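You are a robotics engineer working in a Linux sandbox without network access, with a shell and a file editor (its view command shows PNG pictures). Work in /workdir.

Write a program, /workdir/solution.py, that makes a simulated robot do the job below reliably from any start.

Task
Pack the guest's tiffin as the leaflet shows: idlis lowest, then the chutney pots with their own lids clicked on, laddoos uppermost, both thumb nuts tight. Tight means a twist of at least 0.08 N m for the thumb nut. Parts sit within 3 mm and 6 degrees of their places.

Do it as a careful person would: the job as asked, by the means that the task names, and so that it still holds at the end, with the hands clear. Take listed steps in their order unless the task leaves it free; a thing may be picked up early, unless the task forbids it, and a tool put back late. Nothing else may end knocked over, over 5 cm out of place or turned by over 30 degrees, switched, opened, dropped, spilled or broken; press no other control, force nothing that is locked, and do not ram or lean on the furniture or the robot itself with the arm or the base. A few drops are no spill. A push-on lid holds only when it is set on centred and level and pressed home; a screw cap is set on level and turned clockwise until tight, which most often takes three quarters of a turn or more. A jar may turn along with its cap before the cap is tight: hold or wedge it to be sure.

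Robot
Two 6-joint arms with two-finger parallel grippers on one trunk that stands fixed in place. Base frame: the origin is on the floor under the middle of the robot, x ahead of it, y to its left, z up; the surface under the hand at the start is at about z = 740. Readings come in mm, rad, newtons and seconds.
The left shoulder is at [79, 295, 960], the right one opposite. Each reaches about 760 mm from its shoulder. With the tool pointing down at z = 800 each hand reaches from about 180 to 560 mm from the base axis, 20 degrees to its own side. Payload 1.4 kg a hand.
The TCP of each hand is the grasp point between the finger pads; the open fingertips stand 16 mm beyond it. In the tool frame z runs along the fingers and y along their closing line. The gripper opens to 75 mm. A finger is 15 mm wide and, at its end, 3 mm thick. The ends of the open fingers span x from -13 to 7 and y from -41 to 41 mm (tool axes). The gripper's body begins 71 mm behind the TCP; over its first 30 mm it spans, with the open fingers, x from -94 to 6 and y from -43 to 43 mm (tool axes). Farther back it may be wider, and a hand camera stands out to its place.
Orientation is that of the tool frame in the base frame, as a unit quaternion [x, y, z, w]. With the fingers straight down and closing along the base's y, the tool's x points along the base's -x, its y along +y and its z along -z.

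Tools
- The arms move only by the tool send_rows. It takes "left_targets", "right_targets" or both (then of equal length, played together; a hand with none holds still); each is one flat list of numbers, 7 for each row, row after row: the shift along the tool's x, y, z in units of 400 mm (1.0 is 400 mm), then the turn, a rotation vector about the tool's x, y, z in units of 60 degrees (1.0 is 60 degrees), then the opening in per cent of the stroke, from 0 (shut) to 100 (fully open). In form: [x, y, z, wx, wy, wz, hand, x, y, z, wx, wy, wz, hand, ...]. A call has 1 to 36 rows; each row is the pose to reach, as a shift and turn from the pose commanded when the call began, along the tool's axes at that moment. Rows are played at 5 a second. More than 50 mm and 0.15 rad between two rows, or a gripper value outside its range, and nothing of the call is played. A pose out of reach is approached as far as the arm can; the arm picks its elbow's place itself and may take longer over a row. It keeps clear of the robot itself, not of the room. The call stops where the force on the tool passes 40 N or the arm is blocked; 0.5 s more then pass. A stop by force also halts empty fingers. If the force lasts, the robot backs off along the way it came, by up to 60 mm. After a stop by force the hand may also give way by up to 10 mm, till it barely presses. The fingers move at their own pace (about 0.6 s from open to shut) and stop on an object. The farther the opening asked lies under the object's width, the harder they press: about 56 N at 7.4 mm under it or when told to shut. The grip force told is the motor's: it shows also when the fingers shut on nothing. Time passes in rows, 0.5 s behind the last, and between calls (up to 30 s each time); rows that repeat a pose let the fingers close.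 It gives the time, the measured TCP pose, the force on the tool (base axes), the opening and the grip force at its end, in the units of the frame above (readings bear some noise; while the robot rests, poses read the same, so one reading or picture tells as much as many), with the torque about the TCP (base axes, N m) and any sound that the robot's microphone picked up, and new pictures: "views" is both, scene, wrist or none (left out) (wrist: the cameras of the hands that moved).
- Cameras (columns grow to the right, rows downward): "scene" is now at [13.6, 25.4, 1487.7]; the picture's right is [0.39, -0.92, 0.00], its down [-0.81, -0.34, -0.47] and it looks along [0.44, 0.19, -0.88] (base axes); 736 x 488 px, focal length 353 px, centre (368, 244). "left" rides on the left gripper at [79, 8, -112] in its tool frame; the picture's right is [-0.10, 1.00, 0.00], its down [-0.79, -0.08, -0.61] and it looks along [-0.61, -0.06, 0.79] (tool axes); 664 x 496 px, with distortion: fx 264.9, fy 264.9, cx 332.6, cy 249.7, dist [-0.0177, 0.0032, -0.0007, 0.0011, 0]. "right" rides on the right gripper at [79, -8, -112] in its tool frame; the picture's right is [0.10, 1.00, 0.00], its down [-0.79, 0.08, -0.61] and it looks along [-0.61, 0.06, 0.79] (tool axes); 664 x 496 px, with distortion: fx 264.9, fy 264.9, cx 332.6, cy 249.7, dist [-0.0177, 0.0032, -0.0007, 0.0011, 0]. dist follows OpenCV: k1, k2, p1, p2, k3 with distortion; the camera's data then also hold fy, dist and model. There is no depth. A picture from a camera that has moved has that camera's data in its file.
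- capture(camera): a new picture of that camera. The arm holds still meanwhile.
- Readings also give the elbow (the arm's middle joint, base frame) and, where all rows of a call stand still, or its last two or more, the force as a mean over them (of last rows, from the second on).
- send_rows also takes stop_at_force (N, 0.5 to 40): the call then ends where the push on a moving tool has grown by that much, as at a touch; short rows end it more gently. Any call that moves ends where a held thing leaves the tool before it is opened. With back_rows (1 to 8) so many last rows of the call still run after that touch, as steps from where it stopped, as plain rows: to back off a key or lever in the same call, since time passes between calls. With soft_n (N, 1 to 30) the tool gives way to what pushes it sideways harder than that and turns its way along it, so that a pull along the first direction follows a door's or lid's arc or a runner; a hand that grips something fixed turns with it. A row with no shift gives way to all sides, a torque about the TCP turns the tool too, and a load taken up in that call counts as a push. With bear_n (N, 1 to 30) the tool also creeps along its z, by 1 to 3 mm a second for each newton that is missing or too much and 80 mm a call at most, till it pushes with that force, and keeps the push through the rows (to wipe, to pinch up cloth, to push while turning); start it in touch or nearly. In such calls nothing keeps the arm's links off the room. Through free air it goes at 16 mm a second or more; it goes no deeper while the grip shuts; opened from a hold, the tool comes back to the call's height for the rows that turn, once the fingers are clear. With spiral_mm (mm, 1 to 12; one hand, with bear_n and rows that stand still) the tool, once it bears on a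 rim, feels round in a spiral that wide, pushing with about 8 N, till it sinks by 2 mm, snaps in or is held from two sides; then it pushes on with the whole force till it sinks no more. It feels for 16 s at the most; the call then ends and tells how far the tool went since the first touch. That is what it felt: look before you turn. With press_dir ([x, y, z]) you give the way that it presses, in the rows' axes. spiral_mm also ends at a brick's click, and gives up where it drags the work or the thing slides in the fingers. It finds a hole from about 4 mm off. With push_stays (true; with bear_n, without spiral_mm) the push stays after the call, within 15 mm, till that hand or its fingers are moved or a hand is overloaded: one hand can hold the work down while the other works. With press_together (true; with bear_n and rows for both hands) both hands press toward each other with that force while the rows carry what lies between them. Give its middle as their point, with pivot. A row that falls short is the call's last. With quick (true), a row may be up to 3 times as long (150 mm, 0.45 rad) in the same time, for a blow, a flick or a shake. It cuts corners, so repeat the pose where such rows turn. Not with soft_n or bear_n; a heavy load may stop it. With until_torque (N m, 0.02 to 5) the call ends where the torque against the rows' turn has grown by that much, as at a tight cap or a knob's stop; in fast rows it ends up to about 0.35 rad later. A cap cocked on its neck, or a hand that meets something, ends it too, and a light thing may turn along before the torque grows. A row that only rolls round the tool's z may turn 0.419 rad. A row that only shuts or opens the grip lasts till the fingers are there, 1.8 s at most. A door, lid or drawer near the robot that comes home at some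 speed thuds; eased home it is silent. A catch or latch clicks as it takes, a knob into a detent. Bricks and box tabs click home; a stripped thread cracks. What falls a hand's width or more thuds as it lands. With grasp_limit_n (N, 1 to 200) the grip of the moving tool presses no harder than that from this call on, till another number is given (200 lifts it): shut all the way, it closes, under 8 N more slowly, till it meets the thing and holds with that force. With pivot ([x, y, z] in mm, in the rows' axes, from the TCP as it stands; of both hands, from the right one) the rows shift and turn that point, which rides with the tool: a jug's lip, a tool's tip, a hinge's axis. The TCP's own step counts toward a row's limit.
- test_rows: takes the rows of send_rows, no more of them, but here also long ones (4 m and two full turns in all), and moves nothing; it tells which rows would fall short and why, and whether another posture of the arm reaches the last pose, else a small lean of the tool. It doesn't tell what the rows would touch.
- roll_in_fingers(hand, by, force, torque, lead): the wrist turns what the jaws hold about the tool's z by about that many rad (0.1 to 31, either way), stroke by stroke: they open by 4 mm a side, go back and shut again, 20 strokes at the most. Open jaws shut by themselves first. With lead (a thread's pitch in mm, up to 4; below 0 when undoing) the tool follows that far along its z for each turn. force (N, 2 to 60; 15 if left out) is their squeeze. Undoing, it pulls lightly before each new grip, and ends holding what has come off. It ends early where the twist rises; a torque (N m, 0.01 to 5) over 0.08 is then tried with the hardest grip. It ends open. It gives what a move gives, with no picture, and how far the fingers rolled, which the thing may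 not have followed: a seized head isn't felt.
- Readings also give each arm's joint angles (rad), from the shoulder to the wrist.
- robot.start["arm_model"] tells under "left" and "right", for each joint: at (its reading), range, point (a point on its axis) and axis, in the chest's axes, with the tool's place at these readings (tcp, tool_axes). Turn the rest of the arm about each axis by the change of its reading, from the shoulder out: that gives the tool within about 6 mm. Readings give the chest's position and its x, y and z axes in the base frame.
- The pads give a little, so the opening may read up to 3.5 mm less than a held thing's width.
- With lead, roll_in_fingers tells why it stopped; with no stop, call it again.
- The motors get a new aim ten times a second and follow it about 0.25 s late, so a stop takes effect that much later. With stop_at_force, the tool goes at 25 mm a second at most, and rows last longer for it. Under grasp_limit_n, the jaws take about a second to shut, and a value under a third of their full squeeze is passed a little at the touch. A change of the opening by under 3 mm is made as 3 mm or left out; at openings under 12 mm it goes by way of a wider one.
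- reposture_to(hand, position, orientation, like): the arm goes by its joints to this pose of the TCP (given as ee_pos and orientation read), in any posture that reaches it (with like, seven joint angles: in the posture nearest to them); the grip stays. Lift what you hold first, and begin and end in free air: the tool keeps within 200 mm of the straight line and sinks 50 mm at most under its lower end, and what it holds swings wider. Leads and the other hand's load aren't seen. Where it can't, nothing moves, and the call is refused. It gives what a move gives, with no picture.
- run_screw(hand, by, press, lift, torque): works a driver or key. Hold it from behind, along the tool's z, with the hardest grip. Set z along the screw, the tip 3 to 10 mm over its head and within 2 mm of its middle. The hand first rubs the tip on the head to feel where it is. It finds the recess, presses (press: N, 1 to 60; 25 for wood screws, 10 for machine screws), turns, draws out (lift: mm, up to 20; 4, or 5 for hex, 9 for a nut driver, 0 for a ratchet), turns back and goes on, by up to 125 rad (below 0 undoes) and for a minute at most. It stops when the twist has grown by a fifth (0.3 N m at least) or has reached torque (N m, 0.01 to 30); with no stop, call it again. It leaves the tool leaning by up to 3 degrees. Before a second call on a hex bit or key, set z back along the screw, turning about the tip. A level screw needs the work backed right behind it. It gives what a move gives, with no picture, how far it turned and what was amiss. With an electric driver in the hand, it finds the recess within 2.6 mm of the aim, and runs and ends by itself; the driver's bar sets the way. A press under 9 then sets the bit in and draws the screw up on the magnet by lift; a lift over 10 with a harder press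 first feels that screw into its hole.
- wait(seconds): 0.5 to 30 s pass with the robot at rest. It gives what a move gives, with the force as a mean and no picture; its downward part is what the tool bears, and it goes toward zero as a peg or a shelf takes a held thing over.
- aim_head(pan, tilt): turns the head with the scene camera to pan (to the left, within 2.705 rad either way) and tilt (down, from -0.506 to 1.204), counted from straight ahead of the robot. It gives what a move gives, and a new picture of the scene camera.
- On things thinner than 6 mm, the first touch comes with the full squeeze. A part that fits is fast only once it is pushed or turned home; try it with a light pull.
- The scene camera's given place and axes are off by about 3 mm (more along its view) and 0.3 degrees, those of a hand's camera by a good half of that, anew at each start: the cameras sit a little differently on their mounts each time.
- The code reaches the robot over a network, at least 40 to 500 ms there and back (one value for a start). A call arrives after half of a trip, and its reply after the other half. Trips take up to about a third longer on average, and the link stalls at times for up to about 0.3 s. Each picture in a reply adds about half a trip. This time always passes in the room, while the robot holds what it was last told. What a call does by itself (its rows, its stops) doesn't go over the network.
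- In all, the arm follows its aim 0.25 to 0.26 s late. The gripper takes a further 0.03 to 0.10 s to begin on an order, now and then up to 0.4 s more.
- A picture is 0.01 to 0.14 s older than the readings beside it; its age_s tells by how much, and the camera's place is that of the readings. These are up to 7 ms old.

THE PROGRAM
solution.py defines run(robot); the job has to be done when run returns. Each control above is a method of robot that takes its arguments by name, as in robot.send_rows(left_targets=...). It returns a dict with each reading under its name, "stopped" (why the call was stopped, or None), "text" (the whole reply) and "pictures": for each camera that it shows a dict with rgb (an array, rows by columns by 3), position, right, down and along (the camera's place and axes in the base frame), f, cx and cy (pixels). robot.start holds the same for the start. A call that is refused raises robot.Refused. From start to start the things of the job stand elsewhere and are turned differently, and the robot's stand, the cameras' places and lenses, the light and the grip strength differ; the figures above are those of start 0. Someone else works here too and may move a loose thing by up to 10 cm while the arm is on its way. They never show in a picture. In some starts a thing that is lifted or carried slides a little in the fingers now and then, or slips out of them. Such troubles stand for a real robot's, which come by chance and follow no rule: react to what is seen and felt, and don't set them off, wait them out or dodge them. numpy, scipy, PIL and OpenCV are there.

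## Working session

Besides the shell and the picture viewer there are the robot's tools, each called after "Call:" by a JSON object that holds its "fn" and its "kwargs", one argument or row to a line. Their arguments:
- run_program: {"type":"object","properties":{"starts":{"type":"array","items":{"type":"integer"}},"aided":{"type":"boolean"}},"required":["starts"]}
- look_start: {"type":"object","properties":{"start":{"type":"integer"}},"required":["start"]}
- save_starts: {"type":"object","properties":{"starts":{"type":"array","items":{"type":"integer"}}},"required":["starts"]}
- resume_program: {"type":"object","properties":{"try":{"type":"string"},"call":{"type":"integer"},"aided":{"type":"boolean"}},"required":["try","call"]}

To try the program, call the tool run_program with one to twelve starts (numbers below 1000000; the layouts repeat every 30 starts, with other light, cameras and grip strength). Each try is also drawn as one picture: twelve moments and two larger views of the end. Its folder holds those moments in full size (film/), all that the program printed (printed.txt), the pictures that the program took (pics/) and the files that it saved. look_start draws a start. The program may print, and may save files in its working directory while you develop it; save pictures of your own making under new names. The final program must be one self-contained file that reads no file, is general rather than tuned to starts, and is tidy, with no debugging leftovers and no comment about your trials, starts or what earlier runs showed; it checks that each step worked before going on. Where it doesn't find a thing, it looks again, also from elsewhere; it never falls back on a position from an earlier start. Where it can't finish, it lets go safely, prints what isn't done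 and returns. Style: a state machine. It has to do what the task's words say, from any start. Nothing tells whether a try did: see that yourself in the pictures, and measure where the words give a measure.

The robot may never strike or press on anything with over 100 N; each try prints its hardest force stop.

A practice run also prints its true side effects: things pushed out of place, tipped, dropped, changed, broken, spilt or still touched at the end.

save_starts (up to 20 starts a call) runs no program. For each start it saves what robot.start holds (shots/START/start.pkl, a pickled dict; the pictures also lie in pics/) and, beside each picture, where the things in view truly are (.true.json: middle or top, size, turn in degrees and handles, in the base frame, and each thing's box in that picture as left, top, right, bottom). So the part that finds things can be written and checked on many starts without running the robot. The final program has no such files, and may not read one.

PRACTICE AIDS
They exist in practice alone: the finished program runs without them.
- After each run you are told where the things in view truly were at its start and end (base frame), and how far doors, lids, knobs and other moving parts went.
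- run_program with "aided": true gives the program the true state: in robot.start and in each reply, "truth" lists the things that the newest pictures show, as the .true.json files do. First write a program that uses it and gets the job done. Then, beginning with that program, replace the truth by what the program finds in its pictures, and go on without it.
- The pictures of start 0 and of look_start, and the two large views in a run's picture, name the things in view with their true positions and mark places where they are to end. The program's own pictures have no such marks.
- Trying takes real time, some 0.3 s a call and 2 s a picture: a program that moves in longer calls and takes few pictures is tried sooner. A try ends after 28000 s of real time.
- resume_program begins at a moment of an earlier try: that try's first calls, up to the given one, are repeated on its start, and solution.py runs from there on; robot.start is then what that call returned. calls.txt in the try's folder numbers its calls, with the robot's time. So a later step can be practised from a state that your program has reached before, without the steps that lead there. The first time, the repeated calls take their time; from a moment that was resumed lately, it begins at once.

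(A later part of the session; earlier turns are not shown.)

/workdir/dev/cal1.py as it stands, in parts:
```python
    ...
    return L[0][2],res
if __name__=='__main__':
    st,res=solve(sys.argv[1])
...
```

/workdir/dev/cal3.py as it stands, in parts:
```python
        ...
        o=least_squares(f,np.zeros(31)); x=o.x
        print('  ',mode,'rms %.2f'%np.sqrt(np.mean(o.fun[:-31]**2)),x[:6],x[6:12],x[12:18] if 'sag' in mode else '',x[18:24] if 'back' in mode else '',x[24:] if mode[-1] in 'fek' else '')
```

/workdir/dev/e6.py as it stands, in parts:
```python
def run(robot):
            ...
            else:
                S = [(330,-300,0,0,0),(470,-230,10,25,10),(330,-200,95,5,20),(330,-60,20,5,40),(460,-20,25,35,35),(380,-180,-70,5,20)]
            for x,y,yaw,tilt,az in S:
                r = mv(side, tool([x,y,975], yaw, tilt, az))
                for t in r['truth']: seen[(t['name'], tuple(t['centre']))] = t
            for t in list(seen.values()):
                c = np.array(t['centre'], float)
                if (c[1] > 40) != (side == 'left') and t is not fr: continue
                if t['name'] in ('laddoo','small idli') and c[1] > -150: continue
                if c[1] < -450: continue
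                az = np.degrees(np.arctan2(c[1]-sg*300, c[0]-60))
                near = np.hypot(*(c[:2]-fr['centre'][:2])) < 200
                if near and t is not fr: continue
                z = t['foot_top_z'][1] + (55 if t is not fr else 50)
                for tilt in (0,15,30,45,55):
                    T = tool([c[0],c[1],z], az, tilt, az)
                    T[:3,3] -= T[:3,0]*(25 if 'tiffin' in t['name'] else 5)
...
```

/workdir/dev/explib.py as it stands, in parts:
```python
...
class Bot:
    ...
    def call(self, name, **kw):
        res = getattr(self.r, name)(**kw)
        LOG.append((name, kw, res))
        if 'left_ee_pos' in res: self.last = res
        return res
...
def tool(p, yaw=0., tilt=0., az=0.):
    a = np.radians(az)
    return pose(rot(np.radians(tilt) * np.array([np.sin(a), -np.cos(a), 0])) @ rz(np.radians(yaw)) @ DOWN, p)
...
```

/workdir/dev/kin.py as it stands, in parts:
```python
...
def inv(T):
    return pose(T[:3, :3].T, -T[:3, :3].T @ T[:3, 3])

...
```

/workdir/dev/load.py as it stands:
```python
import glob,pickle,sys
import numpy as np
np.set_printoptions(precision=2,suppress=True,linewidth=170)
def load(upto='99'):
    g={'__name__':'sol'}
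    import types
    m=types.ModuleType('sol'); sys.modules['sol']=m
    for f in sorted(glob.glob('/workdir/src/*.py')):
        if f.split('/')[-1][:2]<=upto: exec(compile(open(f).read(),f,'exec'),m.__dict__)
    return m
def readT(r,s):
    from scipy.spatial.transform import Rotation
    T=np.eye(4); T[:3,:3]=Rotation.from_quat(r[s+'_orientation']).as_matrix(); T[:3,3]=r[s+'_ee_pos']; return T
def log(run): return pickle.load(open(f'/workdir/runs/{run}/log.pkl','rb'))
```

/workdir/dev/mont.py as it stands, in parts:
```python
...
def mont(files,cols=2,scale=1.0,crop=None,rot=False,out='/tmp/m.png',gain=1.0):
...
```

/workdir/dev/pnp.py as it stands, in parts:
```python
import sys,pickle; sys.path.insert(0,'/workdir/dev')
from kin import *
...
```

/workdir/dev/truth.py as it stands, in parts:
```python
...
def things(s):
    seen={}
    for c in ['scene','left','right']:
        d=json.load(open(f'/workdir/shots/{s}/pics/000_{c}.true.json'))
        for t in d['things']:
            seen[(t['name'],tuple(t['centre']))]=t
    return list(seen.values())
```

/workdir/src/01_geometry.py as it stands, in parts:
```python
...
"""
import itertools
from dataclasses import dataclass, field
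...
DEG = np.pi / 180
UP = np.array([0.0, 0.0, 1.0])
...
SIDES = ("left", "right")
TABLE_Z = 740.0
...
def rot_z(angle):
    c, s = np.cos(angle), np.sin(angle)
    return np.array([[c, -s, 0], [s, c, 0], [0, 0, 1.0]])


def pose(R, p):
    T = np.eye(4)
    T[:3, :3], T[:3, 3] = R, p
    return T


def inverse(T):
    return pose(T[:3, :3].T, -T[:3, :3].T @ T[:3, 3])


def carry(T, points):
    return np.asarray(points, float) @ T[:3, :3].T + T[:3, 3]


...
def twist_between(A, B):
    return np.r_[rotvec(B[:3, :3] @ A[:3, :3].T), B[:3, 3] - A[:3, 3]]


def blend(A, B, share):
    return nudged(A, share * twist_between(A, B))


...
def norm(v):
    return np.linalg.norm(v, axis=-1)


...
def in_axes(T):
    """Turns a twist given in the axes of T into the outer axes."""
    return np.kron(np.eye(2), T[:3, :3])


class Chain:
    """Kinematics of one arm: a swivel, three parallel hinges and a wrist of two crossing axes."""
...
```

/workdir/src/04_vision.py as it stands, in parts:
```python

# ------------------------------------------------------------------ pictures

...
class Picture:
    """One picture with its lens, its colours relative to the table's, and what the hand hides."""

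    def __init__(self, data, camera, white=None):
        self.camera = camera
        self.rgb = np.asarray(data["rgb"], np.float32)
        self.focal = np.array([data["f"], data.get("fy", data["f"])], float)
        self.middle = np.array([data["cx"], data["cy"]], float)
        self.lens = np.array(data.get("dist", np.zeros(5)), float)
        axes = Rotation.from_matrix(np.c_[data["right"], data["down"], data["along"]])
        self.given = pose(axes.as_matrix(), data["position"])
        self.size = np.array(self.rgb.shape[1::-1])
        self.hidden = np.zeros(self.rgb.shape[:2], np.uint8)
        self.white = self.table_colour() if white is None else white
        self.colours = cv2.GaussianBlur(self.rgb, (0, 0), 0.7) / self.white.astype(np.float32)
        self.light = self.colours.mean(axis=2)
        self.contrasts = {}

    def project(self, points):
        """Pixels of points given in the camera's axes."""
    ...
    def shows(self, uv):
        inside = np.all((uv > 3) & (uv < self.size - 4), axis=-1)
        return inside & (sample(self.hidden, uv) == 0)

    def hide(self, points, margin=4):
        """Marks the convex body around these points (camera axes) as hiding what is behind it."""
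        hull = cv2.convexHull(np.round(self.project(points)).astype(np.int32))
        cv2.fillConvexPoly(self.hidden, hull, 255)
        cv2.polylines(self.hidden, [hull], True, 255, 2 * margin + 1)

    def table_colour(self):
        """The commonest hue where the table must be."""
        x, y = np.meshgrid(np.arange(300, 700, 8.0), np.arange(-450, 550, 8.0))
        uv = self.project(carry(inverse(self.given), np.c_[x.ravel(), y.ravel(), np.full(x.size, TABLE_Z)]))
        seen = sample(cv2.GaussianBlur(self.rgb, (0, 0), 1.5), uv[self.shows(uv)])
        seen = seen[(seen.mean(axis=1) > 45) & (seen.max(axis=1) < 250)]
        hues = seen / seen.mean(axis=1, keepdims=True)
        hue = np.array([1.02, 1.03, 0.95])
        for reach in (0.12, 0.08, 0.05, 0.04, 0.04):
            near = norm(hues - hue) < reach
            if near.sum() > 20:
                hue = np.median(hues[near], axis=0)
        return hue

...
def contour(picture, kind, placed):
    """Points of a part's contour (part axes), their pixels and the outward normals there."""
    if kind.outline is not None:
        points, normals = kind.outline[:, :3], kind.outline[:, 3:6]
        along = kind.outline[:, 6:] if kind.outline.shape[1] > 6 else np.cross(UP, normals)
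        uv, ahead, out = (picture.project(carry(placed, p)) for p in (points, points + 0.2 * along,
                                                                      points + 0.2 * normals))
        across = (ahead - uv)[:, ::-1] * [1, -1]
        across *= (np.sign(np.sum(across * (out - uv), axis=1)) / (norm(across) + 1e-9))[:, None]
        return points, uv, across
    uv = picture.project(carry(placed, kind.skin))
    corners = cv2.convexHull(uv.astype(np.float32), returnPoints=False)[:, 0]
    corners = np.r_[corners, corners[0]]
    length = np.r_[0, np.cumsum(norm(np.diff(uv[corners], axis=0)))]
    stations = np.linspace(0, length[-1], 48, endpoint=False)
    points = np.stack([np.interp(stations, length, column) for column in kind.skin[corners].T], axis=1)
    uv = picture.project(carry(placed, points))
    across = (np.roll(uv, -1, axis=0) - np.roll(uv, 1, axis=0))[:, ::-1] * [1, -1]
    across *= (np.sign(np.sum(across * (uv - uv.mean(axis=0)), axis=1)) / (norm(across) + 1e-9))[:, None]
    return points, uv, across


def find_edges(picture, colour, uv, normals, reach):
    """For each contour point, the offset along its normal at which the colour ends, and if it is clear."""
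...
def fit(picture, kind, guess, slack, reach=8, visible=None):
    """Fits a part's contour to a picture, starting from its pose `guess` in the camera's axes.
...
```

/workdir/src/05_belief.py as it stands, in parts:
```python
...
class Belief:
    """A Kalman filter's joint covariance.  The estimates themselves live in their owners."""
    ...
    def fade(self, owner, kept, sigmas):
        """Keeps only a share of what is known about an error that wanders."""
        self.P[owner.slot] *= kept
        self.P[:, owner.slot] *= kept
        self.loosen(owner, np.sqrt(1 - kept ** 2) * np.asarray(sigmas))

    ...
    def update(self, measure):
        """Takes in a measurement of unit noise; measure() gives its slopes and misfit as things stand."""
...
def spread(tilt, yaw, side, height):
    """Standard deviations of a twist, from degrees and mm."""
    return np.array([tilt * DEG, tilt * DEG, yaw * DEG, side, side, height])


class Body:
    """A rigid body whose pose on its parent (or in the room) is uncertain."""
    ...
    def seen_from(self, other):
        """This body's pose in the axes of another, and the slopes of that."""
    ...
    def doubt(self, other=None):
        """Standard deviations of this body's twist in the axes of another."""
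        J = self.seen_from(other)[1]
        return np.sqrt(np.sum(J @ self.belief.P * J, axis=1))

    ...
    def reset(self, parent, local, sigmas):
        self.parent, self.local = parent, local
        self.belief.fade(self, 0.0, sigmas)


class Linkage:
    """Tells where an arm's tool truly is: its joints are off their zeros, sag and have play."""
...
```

View /tmp/m.png

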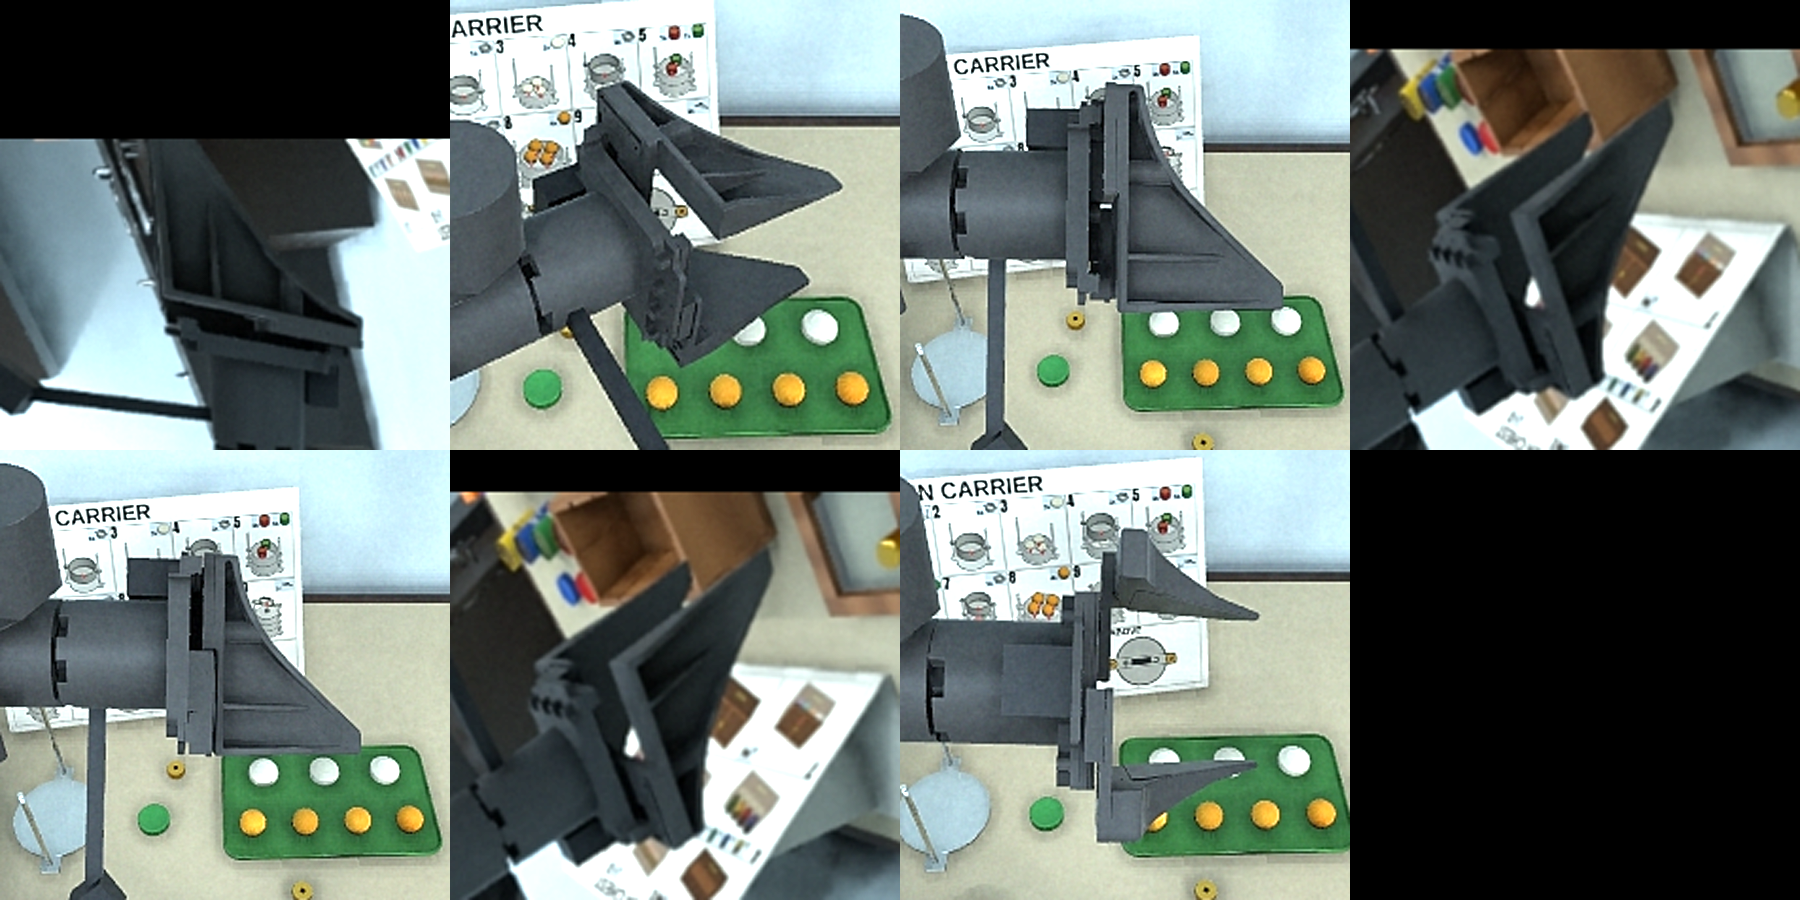

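```bash
cd /workdir
cat > src/03_shapes.py <<'E'
# ------------------------------------------------------------------ the parts
# A part's origin is the middle of its foot; its x axis runs through its holes.

ROD_X, ROD_RADIUS, ROD_TOP = 64.0, 3.0, 165.5
PLATE_RADIUS, PLATE_TOP = 55.0, 4.0
TIN_RADIUS, TIN_TOP, EAR_TOP = 52.5, 45.0, 43.0
EAR_RADIUS, HOLE_RADIUS = 9.5, 4.5
LID_TOP, KNOB_RADIUS, KNOB_TOP = 4.0, 11.0, 25.0
STRIP_TOP, GRIP_Z, GRIP_RADIUS = 3.0, 36.0, 7.0
TRAY_Z = TABLE_Z + 4.0


def arc(x, z, radius, start=0.0, stop=2 * np.pi, spacing=2.0, inward=False):
    """Points, outward normals and tangents (three columns each) of a level arc about (x, 0, z)."""
    count = max(3, int(abs(stop - start) * radius / spacing))
    angles = start + (stop - start) * (np.arange(count) + 0.5) / count
    out = np.c_[np.cos(angles), np.sin(angles), np.zeros(count)]
    return np.c_[out * radius + [x, 0, z], -out if inward else out, np.cross(UP, out)]


def edges(corners, spacing, facing=UP):
    """The same for straight edges that have the part on their left when seen from `facing`."""
    rows = []
    for a, b in itertools.pairwise(np.array(corners, float)):
        count, along = max(2, int(norm(b - a) / spacing)), (b - a) / norm(b - a)
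        points = a + np.outer((np.arange(count) + 0.5) / count, b - a)
        rows.append(np.c_[points, np.tile(np.r_[np.cross(along, facing), along], (count, 1))])
    return np.vstack(rows)


def both_ends(*pieces):
    half = np.vstack(pieces)
    return np.vstack([half, half * np.tile([-1, -1, 1], 3)])


def eared_disc(z, ear_z):
    return both_ends(arc(0, z, TIN_RADIUS, 13 * DEG, 167 * DEG, 4.0),
                     arc(ROD_X, ear_z, EAR_RADIUS, -110 * DEG, 110 * DEG),
                     arc(ROD_X, ear_z, HOLE_RADIUS, inward=True))


def turned(profile):
    """Points all over a solid of revolution, from (radius, height) pairs."""
    return np.vstack([arc(0, z, radius, spacing=radius / 8)[:, :3] for radius, z in profile])


def drum(radius, low, high, x=0.0, bore=-1e3, rounding=0.0):
    """An upright solid, hollow from `bore` in, of which the parts' bulk is made up."""
    return x, bore, radius, low, high, rounding


def drum_pair(radius, low, high, x=ROD_X):
    return [drum(radius, low, high, x), drum(radius, low, high, -x)]


@dataclass(eq=False)
class Kind:
    name: str
    colour: str
    count: int = 1
    face: float = 0.0             # height at which its outline is looked for
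    drums: list = None
    outline: np.ndarray = None    # flat parts: the top face's edge
    skin: np.ndarray = None       # round parts: points of the surface
    floor: float = TABLE_Z        # where its foot lies at first

    @property
    def radius(self):
        return max(abs(x) + radius for x, _, radius, *_ in self.drums)

    @property
    def height(self):
        return max(high for *_, high, _ in self.drums)


FRAME = Kind("frame", "steel", 1, PLATE_TOP,
             [drum(PLATE_RADIUS, 0, PLATE_TOP), *drum_pair(13, 0, PLATE_TOP), *drum_pair(ROD_RADIUS, 0, ROD_TOP)],
             outline=both_ends(arc(0, PLATE_TOP, PLATE_RADIUS, 15 * DEG, 165 * DEG, 4.0),
                               edges([(x, y, PLATE_TOP) for x, y in ((57, -11), (75, -11), (75, 11), (57, 11))], 2.5)))
TIN = Kind("tin", "steel", 3, TIN_TOP,
           [drum(TIN_RADIUS, 0, TIN_TOP, bore=TIN_RADIUS - 3), *drum_pair(EAR_RADIUS, EAR_TOP - 3, EAR_TOP)],
           outline=eared_disc(TIN_TOP, EAR_TOP))
LID = Kind("lid", "steel", 1, LID_TOP,
           [drum(TIN_RADIUS, 0, LID_TOP), drum(KNOB_RADIUS, 0, KNOB_TOP), *drum_pair(EAR_RADIUS, 0, LID_TOP)],
           outline=eared_disc(LID_TOP, LID_TOP))
HANDLE = Kind("handle", "steel", 1, STRIP_TOP,
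              [*(drum(GRIP_RADIUS, 0, GRIP_Z + GRIP_RADIUS, x) for x in range(-30, 31, 10)),
               *(drum(12, 0, STRIP_TOP, x) for x in range(-65, 66, 13))],
              outline=both_ends(edges([(x, y, STRIP_TOP) for x, y in ((-75, -11), (75, -11), (75, 11))], 3.0),
                                arc(ROD_X, STRIP_TOP, HOLE_RADIUS, inward=True)))
IDLI = Kind("idli", "white", 3, 10.0, [drum(20, 0, 20, rounding=9)], floor=TRAY_Z,
            skin=turned([(20 * np.cos(a), 10 + 10 * np.sin(a)) for a in np.arange(-60, 76, 15) * DEG]))
LADDOO = Kind("laddoo", "orange", 4, 17.0, [drum(16.5, 0, 31, rounding=12)], floor=TRAY_Z,
              skin=turned([(15.5 * np.cos(a), 15.5 + 15.5 * np.sin(a)) for a in np.arange(0, 76, 15) * DEG]))
NUT = Kind("thumb nut", "brass", 2, 7.0, [drum(12, 0, 12)], skin=turned([(12.0, 0), (12.0, 12)]))
POTS = [Kind(colour + " pot", colour, 1, 15.0, [drum(18, 0, 28)], skin=turned([(18.0, 0), (18.0, 28)]))
        for colour in ("green", "red")]
CAPS = [Kind(colour + " pot lid", colour, 1, 6.0, [drum(20, 0, 10)], skin=turned([(20.0, 0), (20.0, 10)]))
        for colour in ("green", "red")]
KINDS = [FRAME, TIN, LID, HANDLE, IDLI, LADDOO, NUT, *POTS, *CAPS]

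# ------------------------------------------------------------------ the hand (tool axes)

STROKE, FINGER_X, FINGER_END = 75.0, 6.3, 15.6
GRIPPER_MIDDLE = np.array([-35.0, 0.0, -100.0])
# Sections through a finger: z, x of its back edge, thickness.
FINGER = np.array([[FINGER_END, -4.7, 2.6], [0, -19, 5.5], [-11, -29, 7.6], [-20, -37.5, 11],
                   [-36, -54, 17], [-47, -90, 22], [-62, -92, 22]])
# Boxes of the gripper's body, its motor, the wrist, the camera and its stalk: low and high corner.
HAND_BOXES = np.array([[[-94, -43, -101], [6, 43, -62]], [[-74, -30, -160], [-14, 30, -101]],
                       [[-84, -40, -280], [2, 40, -160]], [[62, -23, -130], [98, 23, -94]],
                       [[-14, -14, -124], [62, 14, -108]]], float)
# The outline that the wrist camera sees of a fully open finger.
FINGER_OUTLINE = edges([(-37.5, 38.7, -20.7), (-28.6, 38.1, -10.6), (-19.1, 37.5, 0.1), (-12.1, 37.3, 7.3),
                        (-4.7, 37.3, 15.5), (5.6, 37.3, 15.5), (6.3, 39.8, 15.6), (6.1, 41.3, 8.3),
                        (6.1, 42.8, -0.1), (6.2, 44.8, -11.2), (6.4, 48.3, -20.5)], 2.5, np.array([0.6, -0.25, -0.76]))
FINGERS = Kind("fingers", "dark", outline=np.vstack([FINGER_OUTLINE, FINGER_OUTLINE * np.tile([1, -1, 1], 3)]))


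def finger_section(z, width):
    """Corners of the cut at z through the finger on the +y side."""
    back, thickness = (np.interp(-z, -FINGER[:, 0], column) for column in FINGER.T[1:])
    return np.array([[back, width / 2, z], [FINGER_X, width / 2, z],
                     [FINGER_X, width / 2 + thickness, z], [back, width / 2 + thickness, z]])


def along_loop(corners, spacing):
    return edges([*corners, corners[0]], spacing)[:, :3]


@functools.cache
def hand_points(width):
    """Points all over the hand, closest together at the fingertips."""
    cuts = [finger_section(z, width) for z in (FINGER_END, 11, 6, 0, -6, -12, -19, -26, -33, -40, -47, -55)]
    finger = np.vstack([*cuts, *(along_loop(cut, 8.0) for cut in cuts)])
    points = [finger, finger * [1, -1, 1]]
    for (low, high), spacing in zip(HAND_BOXES, (9, 12, 25, 9, 10)):
        grid = np.stack(np.meshgrid(*(np.linspace(a, b, int((b - a) / spacing) + 2) for a, b in zip(low, high))), -1)
        points.append(grid[np.any((grid == low) | (grid == high), axis=-1)])
    return np.vstack(points)


E
sed -i 's/^import itertools/import functools\nimport itertools/' src/01_geometry.py
python3 - <<'E'
s=open('/workdir/src/04_vision.py').read()
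s=s.replace('''        points, normals = kind.outline[:, :3], kind.outline[:, 3:6]
        along = kind.outline[:, 6:] if kind.outline.shape[1] > 6 else np.cross(UP, normals)
''','''        points, normals, along = np.hsplit(kind.outline, 3)
''')
s=s.replace('''    def table_colour(self):''','''    def hide_hand(self, tool, width):
        """Marks what the hand hides, given the tool's pose in the camera's axes."""
        for upper, lower in itertools.pairwise(FINGER[:, 0]):
            for side in (1, -1):
                slab = np.vstack([finger_section(upper, width), finger_section(lower, width)])
                self.hide(carry(tool, slab * [1, side, 1]), 2)
        self.hide(carry(tool, list(itertools.product(*HAND_BOXES[0].T))))

    def table_colour(self):''')
s=s.replace('''    def __init__(self, data, camera, white=None):
        self.camera = camera
''','''    def __init__(self, data, white=None):
''')
open('/workdir/src/04_vision.py','w').write(s)
E
cat > src/06_world.py <<'E'
# ------------------------------------------------------------------ the table and what is on it

LYING = spread(0.1, 10, 15, 0.2)
WANDER = spread(0.08, 0.08, 0.45, 0.45)
TRUSTED, AT_ODDS = 0.55, 30.0


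class Thing(Body):
    def __init__(self, belief, kind, placed):
        super().__init__(belief, None, placed, LYING)
        self.kind = kind
        self.evidence = 0.0
        self.packed = False

    def hides(self, eye, points):
        """Which of these points (base frame) this thing covers for an eye."""
        back = inverse(self.pose())
        points, rays = carry(back, points), carry(back, eye) - carry(back, points)
        rays /= norm(rays)[:, None]
        hidden = np.zeros(len(points), bool)
        for x, _, radius, low, high, _ in self.kind.drums:
            start, flat = points[:, :2] - [x, 0], rays[:, :2]
            a, b = np.sum(flat * flat, axis=1) + 1e-9, np.sum(start * flat, axis=1)
            room = b * b - a * (np.sum(start * start, axis=1) - (radius + 0.7) ** 2)
            near, far = ((-b + sign * np.sqrt(np.maximum(room, 0))) / a for sign in (-1, 1))
            to_foot = (low - points[:, 2]) / (rays[:, 2] + 1e-9)
            through_wall = (far > 4) & (np.abs(points[:, 2] + far * rays[:, 2] - (low + high) / 2) < (high - low) / 2)
            hidden |= (room > 0) & (through_wall | ((to_foot > np.maximum(near, 4)) & (to_foot < far)))
        return hidden


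class World:
    """All that is known of the things, and the means to learn more from a picture."""

    def __init__(self):
        self.belief = Belief()
        self.things = []

    def of_kind(self, kind):
        return [thing for thing in self.things if thing.kind is kind]

    def measure(self, camera, body, sighting):
        placed, J = body.seen_from(camera)
        return sighting.root @ J, sighting.pull - sighting.root @ twist_between(sighting.placed, placed)

    def take_in(self, camera, pairs):
        """Updates the belief with pairs of a body and its sighting."""
        def measure():
            slopes, misfits = zip(*(self.measure(camera, *pair) for pair in pairs))
            return np.vstack(slopes), np.concatenate(misfits)
        if pairs:
            self.belief.update(measure)

    def in_plain_view(self, camera, thing):
        """A test for points of a thing (camera axes): that no other thing covers them."""
        lens = camera.pose()
        way = thing.pose()[:3, 3] - lens[:3, 3]
        between = [other for other in self.things if other is not thing
                   and norm(np.cross(other.pose()[:3, 3] - lens[:3, 3], way)) / norm(way)
                   < other.kind.radius + thing.kind.radius + other.kind.height + thing.kind.height]

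        def visible(points):
            points = carry(lens, points)
            return ~np.any([np.zeros(len(points), bool)] + [other.hides(lens[:3, 3], points) for other in between], axis=0)
        return visible

    def track(self, picture, camera, thing, leeway=spread(0.3, 0.5, 1.0, 1.0)):
        """Looks for a thing where it is believed to be."""
        placed, J = thing.seen_from(camera)
        if placed[2, 3] < 40:
            return None
        axes = in_axes(inverse(camera.pose()))
        slack = 2 * J @ self.belief.P @ J.T + axes @ np.diag(leeway ** 2) @ axes.T
        reach = np.clip(3 * picture.focal[0] * np.sqrt(slack[3, 3] + slack[4, 4]) / placed[2, 3], 4, 16)
        return fit(picture, thing.kind, placed, slack, int(reach), self.in_plain_view(camera, thing))

    def follow(self, picture, camera):
        """Refines all things that a picture shows; gives the sightings that agree with each other."""
        found = {thing: self.track(picture, camera, thing) for thing in self.things}
        found = {thing: s for thing, s in found.items() if s and s.support > TRUSTED and s.seen > 0.3}
        while found:
            surprises = self.belief.surprises([self.measure(camera, *pair) for pair in found.items()])
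            if max(surprises) < AT_ODDS:
                break
            del found[list(found)[np.argmax(surprises)]]
        self.take_in(camera, list(found.items()))
        return found


class Hand:
    """The estimate of where one gripper and its camera truly are."""

    def __init__(self, world, start, side):
        self.world, self.side = world, side
        self.chain = Chain(start, side)
        self.linkage = Linkage(world.belief, self.chain)
        self.tool = Body(world.belief, self.linkage, np.eye(4), WANDER)
        mount = inverse(self.chain.tool) @ Picture(start["pictures"][side], np.ones(3)).given
        self.camera = Body(world.belief, self.tool, mount, spread(0.2, 0.2, 1.6, 1.6))
        self.width, self.white = STROKE, None

    def read(self, reply):
        reading = pose(Rotation.from_quat(reply[self.side + "_orientation"]).as_matrix(), reply[self.side + "_ee_pos"])
        moved = twist_between(self.linkage.reading, reading)
        way = norm(moved[3:]) + 200 * norm(moved[:3])
        self.width = reply[self.side + "_width"]
        if way > 0.6:
            self.linkage.read(np.array(reply[self.side + "_joint angles"])[Chain.MOVING], reading)
            kept = 0.93 * np.exp(-way / 200)
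            self.tool.local = blend(np.eye(4), self.tool.local, kept)
            self.world.belief.fade(self.tool, kept, WANDER)

    def picture(self, reply):
        picture = Picture(reply["pictures"][self.side], self.white)
        picture.hide_hand(inverse(self.camera.local), self.width)
        return picture

    def find_fingers(self, picture):
        """Learns how the camera sits from the outline of the fully open fingers."""
        sighting = fit(picture, FINGERS, inverse(self.camera.local), np.diag(spread(0.2, 0.2, 2, 2) ** 2), 10)
        if sighting and sighting.support > 0.7:
            self.world.take_in(self.camera, [(self.tool, sighting)])


class Head:
    def __init__(self, world):
        self.world = world
        self.neck = Body(world.belief, None, np.eye(4), np.zeros(6))
        self.camera = Body(world.belief, self.neck, np.eye(4), spread(0.3, 0.3, 2.5, 4.0))

    def picture(self, reply):
        picture = Picture(reply["pictures"]["scene"])
        self.neck.reset(None, picture.given, spread(0.05, 0.05, 0.5, 0.5))
        return picture


E
cat > dev/replay.py <<'E'
import sys,time; sys.path.insert(0,'/workdir/dev')
from load import *; import load as LD; sol=LD.load('06'); from sol import *
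NAMES={'tiffin frame':FRAME,'tiffin tin':TIN,'tiffin lid':LID,'tiffin handle':HANDLE,'small idli':IDLI,'laddoo':LADDOO,'thumb nut':NUT,'green chutney pot':POTS[0],'red chutney pot':POTS[1],'green pot lid':CAPS[0],'red pot lid':CAPS[1]}
def truths(L):
    seen={}
    for n,k,r in L:
        for t in r.get('truth',[]):
            if t['name'] in NAMES: seen[(t['name'],tuple(t['centre']))]=t
    return list(seen.values())
def tpose(t): return pose(rot_z(t['yaw']*DEG),[*t['centre'][:2],NAMES[t['name']].floor])
def overlay(p,cam,things,scale=2,found={}):
    im=cv2.resize(np.clip(p.rgb*130/np.percentile(p.rgb,70),0,255).astype(np.uint8),None,fx=scale,fy=scale,interpolation=cv2.INTER_CUBIC)
    for t in things:
        Z=t.seen_from(cam)[0]
        if Z[2,3]<40: continue
        P,uv,n=contour(p,t.kind,Z)
        for a in uv[p.shows(uv)]: cv2.circle(im,tuple(((a+.5)*scale*16).astype(int)-8),12,(255,255,0) if t in found else (255,0,0),-1,cv2.LINE_AA,4)
    return im
def replay(run,sig=0.3,verbose=False,keep=None):
    L=log(run); w=World(); hands={s:Hand(w,L[0][2],s) for s in SIDES}; head=Head(w)
    for t in truths(L):
        th=Thing(w.belief,NAMES[t['name']],tpose(t)); th.reset(None,th.local,spread(0.1,sig,sig,0.2)); th.truth=t; w.things.append(th)
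    for s in SIDES: hands[s].find_fingers(Picture(L[0][2]['pictures'][s]))
    out=[]
    for i,(n,k,r) in enumerate(L):
        if 'left_ee_pos' in r:
            for h in hands.values(): h.read(r)
        for c in r.get('pictures',{}) if i else []:
            e=head if c=='scene' else hands[c]; p=e.picture(r)
            if c!='scene' and e.camera.doubt()[0]>0.4*DEG:
                for th in sorted(w.things,key=lambda t:-t.kind.radius):
                    Z,J=th.seen_from(e.camera); s=fit(p,th.kind,Z,J@w.belief.P@J.T+np.diag(spread(.3,.3,1,1)**2),44) if Z[2,3]>40 else None
                    if s and s.support>0.7 and s.seen>0.6 and w.belief.surprises([w.measure(e.camera,th,s)])[0]<25:
                        w.take_in(e.camera,[(th,s)]); break
            pre={th:w.track(p,e.camera,th) for th in w.things} if verbose else {}
            sur={th:w.belief.surprises([w.measure(e.camera,th,s)])[0] for th,s in pre.items() if s}
            f=w.follow(p,e.camera)
            if verbose: print(i,c,' '.join(f"{th.kind.name[:3]}{'+' if th in f else '-'}{s.support:.2f}/{s.seen:.1f}/{sur[th]:.0f}" for th,s in pre.items() if s))
            out.append((i,c,p,e.camera.pose(),f,overlay(p,e.camera,w.things,found=f) if keep and i in keep else None))
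    return w,hands,out
if __name__=='__main__':
    from mont import mont
    t=time.time(); w,hands,out=replay(sys.argv[1],verbose=True,keep=[int(a) for a in sys.argv[2:]]); print(time.time()-t)
    for h in hands.values(): print(h.linkage.errors/DEG)
    ims=[o[5][:660] for o in out if o[5] is not None]
    if ims: mont(ims,cols=1)
E
python3 dev/replay.py 009_start28 13 50
```

```text
3 scene fra+0.96/1.0/5 tin+0.70/1.0/3 tin+0.61/1.0/1 tin+0.67/1.0/2 lid+0.84/1.0/2 han+0.85/1.0/5 idl+0.94/1.0/5 idl+1.00/1.0/4 idl+1.00/1.0/5 lad+1.00/1.0/5 lad+1.00/1.0/3 lad+1.00/1.0/4 lad+1.00/1.0/5 gre+1.00/1.0/4 red+1.00/1.0/4 thu+1.00/1.0/3
4 scene fra+0.97/1.0/12 tin+0.75/1.0/5 tin+0.72/1.0/24 tin+0.66/1.0/3 lid+0.86/1.0/2 han+0.87/1.0/4 idl+1.00/1.0/2 idl+1.00/1.0/6 idl+1.00/1.0/0 lad+1.00/1.0/2 lad+1.00/1.0/1 lad+1.00/1.0/3 lad+1.00/1.0/3 gre+0.96/1.0/3 red+1.00/1.0/4 thu+1.00/1.0/4
5 left fra+0.91/1.0/1 tin-0.54/1.0/27 tin+0.75/1.0/22 tin-0.99/0.5/69 lid+0.96/1.0/19 han-0.96/1.0/20 idl+1.00/0.8/1 idl+1.00/0.8/2 idl+0.97/0.6/1 lad+1.00/1.0/11 lad+1.00/0.6/3 thu+1.00/1.0/13
6 left tin-0.96/0.2/31 tin-1.00/0.7/93 lid+1.00/1.0/14
7 left tin-1.00/0.7/48 tin-0.75/1.0/71 tin+0.63/1.0/23 lid+1.00/0.5/12 han+1.00/0.4/31
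8 left fra+0.97/0.7/8 tin-0.86/0.8/59 tin-0.93/0.6/77 tin+0.68/0.9/19 lid+0.96/1.0/19 idl+1.00/1.0/8 idl+0.90/1.0/6 idl+1.00/1.0/7 lad+1.00/1.0/9 lad+1.00/1.0/9 lad+1.00/1.0/8 lad+1.00/1.0/9 gre-1.00/0.3/3 red+1.00/1.0/5 thu+1.00/1.0/10
9 left fra+0.94/1.0/12 tin-0.99/0.6/67 tin+0.77/0.5/23 han+0.87/1.0/26 red+1.00/0.7/5 thu+1.00/1.0/12
10 left fra+0.96/1.0/21 tin-0.62/0.5/74 idl+0.98/1.0/13 idl+0.98/1.0/9 idl+1.00/1.0/6 lad+1.00/1.0/16 lad+1.00/1.0/14 lad+1.00/1.0/12 lad+1.00/1.0/11 gre+1.00/0.8/8 red+1.00/0.7/5
11 left fra+1.00/0.6/19 tin+0.75/0.5/26 tin+0.55/1.0/19 idl+1.00/1.0/17 idl+1.00/1.0/16 idl+0.98/1.0/14 lad+1.00/1.0/13 lad+1.00/1.0/14 lad+1.00/0.6/9 gre+1.00/0.8/14 red+0.98/1.0/18 thu+1.00/1.0/33
13 left fra+1.00/0.4/5 tin-0.56/0.9/53 tin-0.55/0.5/3 lid-1.00/0.4/23 han+1.00/0.4/11 lad+1.00/1.0/16 lad+0.92/1.0/12 gre+0.88/1.0/10 red+0.97/0.7/7 thu+1.00/0.8/12
16 left tin-0.62/0.9/73 tin-0.51/0.6/34 lid-0.98/0.9/40
19 left fra+0.94/0.8/14 tin+0.56/0.7/14 lid-1.00/0.1/9 idl+0.98/1.0/7 idl+0.96/1.0/4 idl+0.95/0.8/3 lad+0.90/1.0/22 lad+0.96/1.0/15 lad+0.89/0.8/9 lad+0.57/0.5/5
22 left lid+1.00/0.5/8
25 left tin-0.68/0.9/78 tin-0.53/1.0/24 han-0.77/0.9/43 thu+1.00/1.0/13
28 right fra+0.98/0.7/2 tin-0.54/0.8/39 lid+0.76/0.8/7 idl+1.00/1.0/13 idl+1.00/1.0/16 lad+1.00/0.5/12 lad+1.00/0.7/10 lad+1.00/1.0/14 lad+1.00/1.0/12 gre+0.98/1.0/4 red+1.00/1.0/2 thu+1.00/1.0/13
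29 right fra-0.96/1.0/23 tin+0.60/0.5/9 lid+0.81/1.0/9 idl+0.98/1.0/15 idl+1.00/1.0/15 idl+1.00/1.0/19 lad+1.00/1.0/11 lad+1.00/1.0/8 lad+1.00/1.0/10 lad+1.00/0.7/10
30 right fra+0.97/0.6/16 tin-0.42/0.3/38 han+1.00/0.5/7 idl+1.00/1.0/32 idl+1.00/1.0/29 lad+1.00/1.0/20 lad+1.00/1.0/19 lad+1.00/0.5/16 gre+1.00/0.4/20 red+0.98/1.0/17 thu+1.00/1.0/19
31 right fra+0.97/0.9/55 tin+0.58/1.0/33 tin-0.52/1.0/22 han+0.96/1.0/19 idl+1.00/1.0/64 idl+1.00/1.0/60 idl+1.00/1.0/51 lad+1.00/1.0/63 lad+1.00/1.0/65 lad+1.00/1.0/66 lad+0.98/1.0/57 gre-1.00/0.3/67 red+1.00/1.0/61 thu+1.00/1.0/52
32 right fra+0.90/0.6/15 tin-0.84/0.3/9 tin-0.47/1.0/13 tin+0.57/1.0/15 lid+0.81/1.0/6
33 right fra+0.97/0.6/10 idl+1.00/1.0/15 idl+1.00/0.8/12 idl+1.00/0.7/11 lad+1.00/1.0/4 lad+1.00/1.0/5 lad+1.00/1.0/9 lad+1.00/1.0/13 gre+1.00/0.8/10 red+0.88/1.0/6
35 right fra+0.96/0.5/39 idl+0.77/1.0/43 idl+0.83/1.0/58 idl+0.77/1.0/51 lad-0.83/0.4/50
38 right idl+0.95/0.8/16 idl+0.79/1.0/35 idl-0.88/1.0/49
41 right fra+0.87/0.9/16 tin-0.53/0.4/4 lid+0.70/0.7/3 idl+0.97/0.8/8 idl+1.00/0.8/14 idl+0.92/1.0/15 lad+0.96/1.0/22 lad+1.00/1.0/19 lad+0.90/1.0/23 lad+0.69/1.0/14 red+0.96/0.5/18
44 right fra+0.99/0.6/17 idl+1.00/1.0/14 idl+1.00/1.0/17 idl+0.97/0.7/14 lad+0.79/1.0/23 lad+0.96/1.0/19 lad+1.00/1.0/27 lad+0.90/1.0/32
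47 right fra-1.00/0.1/0 idl+0.90/1.0/18 idl+0.96/1.0/29 idl+0.98/0.9/40 lad+0.65/0.4/3 lad+0.73/1.0/32 lad+0.96/1.0/42 lad+1.00/1.0/49
50 right fra+0.83/1.0/8 lad+0.94/0.4/13 lad+1.00/0.8/17 lad+0.95/0.8/13 gre+1.00/1.0/16 red+1.00/1.0/22
6.8603997230529785
[-0.07 -0.39  0.89 -1.54 -0.09 -1.22 -0.22 -0.38  0.43 -0.04  0.27  0.02  0.15]
[ 1.34 -2.53  3.22 -3.61  2.38 -0.51 -0.21 -0.53  1.16 -0.7   0.05  0.07  0.02]
```

View /tmp/m.png

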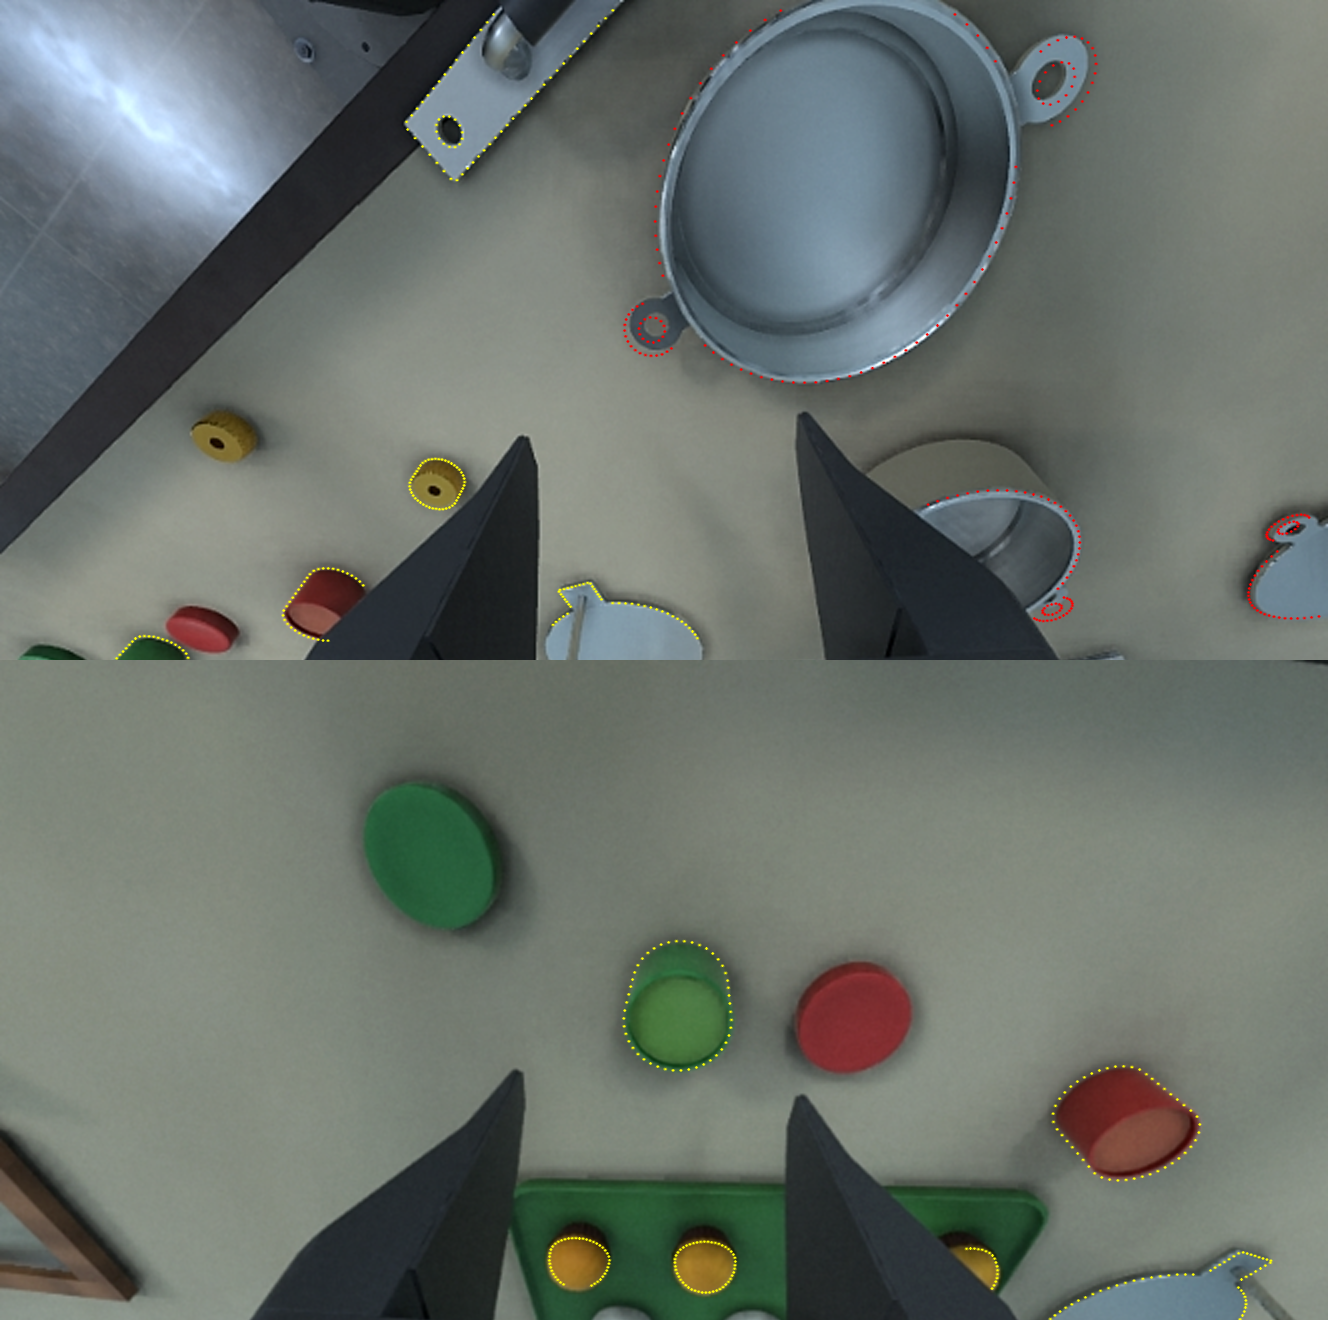

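```bash
cd /workdir; sed -i 's/TIN_RADIUS, TIN_TOP, EAR_TOP = 52.5, 45.0, 43.0/TIN_RADIUS, TIN_TOP, EAR_TOP = 52.5, 45.5, 39.0/' src/03_shapes.py
cat > dev/ba.py <<'E'
from replay import *
def basis(kind,P,N=None):
    r=np.hypot(P[:,0],P[:,1]); out=np.c_[P[:,:2]/r[:,None],0*r]; Z=np.tile(UP,(len(P),1)); sx=np.sign(P[:,:1])*[1,0,0]
    e=P-np.c_[np.sign(P[:,0])*ROD_X,0*r,P[:,2]]; re=norm(e); eo=e/re[:,None]
    n=kind.name.replace('green ','').replace('red ',''); M=lambda m:m[:,None]
    hole=np.abs(re-HOLE_RADIUS)<0.05
    if kind in (TIN,LID):
        rim=np.abs(r-TIN_RADIUS)<0.01; ear=~rim&~hole
        return {n+' rim r':out*M(rim),n+' rim z':Z*M(rim),n+' ear r':eo*M(ear),n+' ear z':Z*M(ear),n+' hole z':Z*M(hole),n+' hole r':eo*M(hole),n+' ear x':sx*M(ear),n+' hole x':sx*M(hole)}
    if kind is FRAME:
        rim=np.abs(r-PLATE_RADIUS)<0.01; end=~rim&(np.abs(P[:,0])>np.abs(P[:,0]).max()-0.01); side=~rim&~end
        return {n+' r':out*M(rim),n+' z':Z*M(rim),n+' tab z':Z*M(~rim),n+' tab x':sx*M(end),n+' tab y':np.sign(P[:,1:2])*[0,1,0]*M(side)}
    if kind is HANDLE:
        end=~hole&(np.abs(P[:,0])>74.5); side=~hole&~end
        return {n+' z':Z*M(~hole),n+' hole z':Z*M(hole),n+' x':sx*M(end),n+' y':np.sign(P[:,1:2])*[0,1,0]*M(side),n+' hole r':eo*M(hole),n+' hole x':sx*M(hole)}
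    f=(P[:,2]-kind.skin[:,2].min())/np.ptp(kind.skin[:,2])
    return {n+' r low':out*M(1-f),n+' r high':out*M(f),n+' z low':Z*M(1-f),n+' z high':Z*M(f)}
idx={}; N=2600; A=np.zeros((N,N)); b=np.zeros(N); tot=[]
def col(k,sig):
    if k not in idx: idx[k]=len(idx); A[idx[k],idx[k]]+=1/sig**2
    return idx[k]
for run in sys.argv[1:]:
    w,hands,out=replay(run)
    for i,c,p,C,f,_ in out:
        if c=='scene': continue
        for th in w.things:
            T=th.pose(); Z=inverse(C)@T
            if Z[2,3]<40 or Z[2,3]>420: continue
            s=fit(p,th.kind,Z,np.diag(spread(1,1,2,2)**2),5)
            if not s or s.support<0.5 or s.seen<0.5: continue
            P,uv,n=contour(p,th.kind,s.placed); o,cl=find_edges(p,th.kind.colour,uv,n,3); ok=cl&p.shows(uv)&p.shows(uv+3*n)&(np.abs(o)<2.2)
            B=basis(th.kind,P); edge=uv+o[:,None]*n
            at=carry(Z,P); u0=p.project(at); res=np.sum((edge-u0)*n,1)
            sl=np.stack([np.sum((p.project(at+0.1*e)-u0)*n,1)/0.1 for e in np.eye(3)],1); slp=sl@Z[:3,:3]
            cols=[col((run,i,k),0.3*DEG if k<3 else 1.5) for k in range(6)]+[col((run,id(th),k),[0.4,0.4,0.4*DEG][k]) for k in range(3)]+[col((run,c,'bias'),0.3),col((run,c,'f'),0.3)]+[col(k,3.0) for k in B]
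            J=np.c_[np.cross(at,sl),sl,slp[:,:2],np.cross(P,slp)[:,2],np.ones(len(P)),np.sum((u0-p.middle)*n,1)/100,np.stack([np.sum(slp*v,1) for v in B.values()],1)]
            W=ok/(1+(o/1.0)**2)
            A[np.ix_(cols,cols)]+=J.T@(J*W[:,None]); b[cols]+=J.T@(W*res); tot.append((J,cols,res,ok,th.kind.name))
n=len(idx); Cv=np.linalg.inv(A[:n,:n]); x=Cv@b[:n]
print('; '.join(f'{k} {x[j]:.2f}±{Cv[j,j]**.5:.2f}' for k,j in sorted((k,j) for k,j in idx.items() if isinstance(k,str))))
print([(k[0][9:],k[1][0],k[2],round(x[j],2)) for k,j in idx.items() if not isinstance(k,str) and k[2] in('bias','f')])
for kd in KINDS:
    R=[(r-J@x[c])[ok] for J,c,r,ok,nm in tot if nm==kd.name]
    if R: print(kd.name,len(R),'rms %.2f'%np.concatenate(R).std(),end='; ')
E
time python3 dev/ba.py 009_start{0,2,14,21,28}
```

```text
frame r -0.41±0.04; frame tab x -0.53±0.07; frame tab y 0.37±0.05; frame tab z 0.03±0.20; frame z 0.78±0.19; handle hole r -0.71±0.06; handle hole x 0.08±0.09; handle hole z 0.95±0.22; handle x -0.06±0.08; handle y -0.10±0.03; handle z 0.87±0.21; idli r high -0.02±0.20; idli r low -0.29±0.18; idli z high 1.77±0.23; idli z low -1.63±0.23; laddoo r high 1.45±0.13; laddoo r low 0.04±0.03; laddoo z high 0.24±0.24; laddoo z low -1.08±0.19; lid ear r -0.15±0.10; lid ear x 0.17±0.16; lid ear z 3.41±0.31; lid hole r -0.57±0.08; lid hole x 0.10±0.13; lid hole z 3.43±0.32; lid rim r -0.19±0.07; lid rim z 2.78±0.30; pot r high 0.07±0.04; pot r low -0.84±0.06; pot z high 0.01±0.22; pot z low 1.63±0.24; thumb nut r high -0.51±0.07; thumb nut r low -0.77±0.08; thumb nut z high -0.52±0.23; thumb nut z low 1.65±0.25; tin ear r -0.11±0.04; tin ear x 0.22±0.06; tin ear z -1.38±0.20; tin hole r -0.40±0.03; tin hole x 0.18±0.05; tin hole z -1.43±0.20; tin rim r -0.27±0.03; tin rim z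 0.43±0.19
[('0', 'l', 'bias', np.float64(0.16)), ('0', 'l', 'f', np.float64(0.16)), ('0', 'r', 'bias', np.float64(0.21)), ('0', 'r', 'f', np.float64(-0.04)), ('2', 'l', 'bias', np.float64(0.18)), ('2', 'l', 'f', np.float64(0.32)), ('2', 'r', 'bias', np.float64(0.09)), ('2', 'r', 'f', np.float64(0.09)), ('14', 'l', 'bias', np.float64(0.12)), ('14', 'l', 'f', np.float64(0.14)), ('14', 'r', 'bias', np.float64(0.17)), ('14', 'r', 'f', np.float64(-0.06)), ('21', 'l', 'bias', np.float64(0.07)), ('21', 'l', 'f', np.float64(0.36)), ('21', 'r', 'bias', np.float64(0.16)), ('21', 'r', 'f', np.float64(0.08)), ('28', 'l', 'bias', np.float64(0.04)), ('28', 'l', 'f', np.float64(0.1)), ('28', 'r', 'bias', np.float64(0.12)), ('28', 'r', 'f', np.float64(0.04))]
frame 42 rms 0.35; tin 78 rms 0.47; lid 17 rms 0.27; handle 25 rms 0.39; idli 136 rms 0.32; laddoo 184 rms 0.33; thumb nut 35 rms 0.38; green pot 26 rms 0.47; red pot 29 rms 0.34; 
real	0m35.652s
user	0m47.235s
sys	0m1.320s
```

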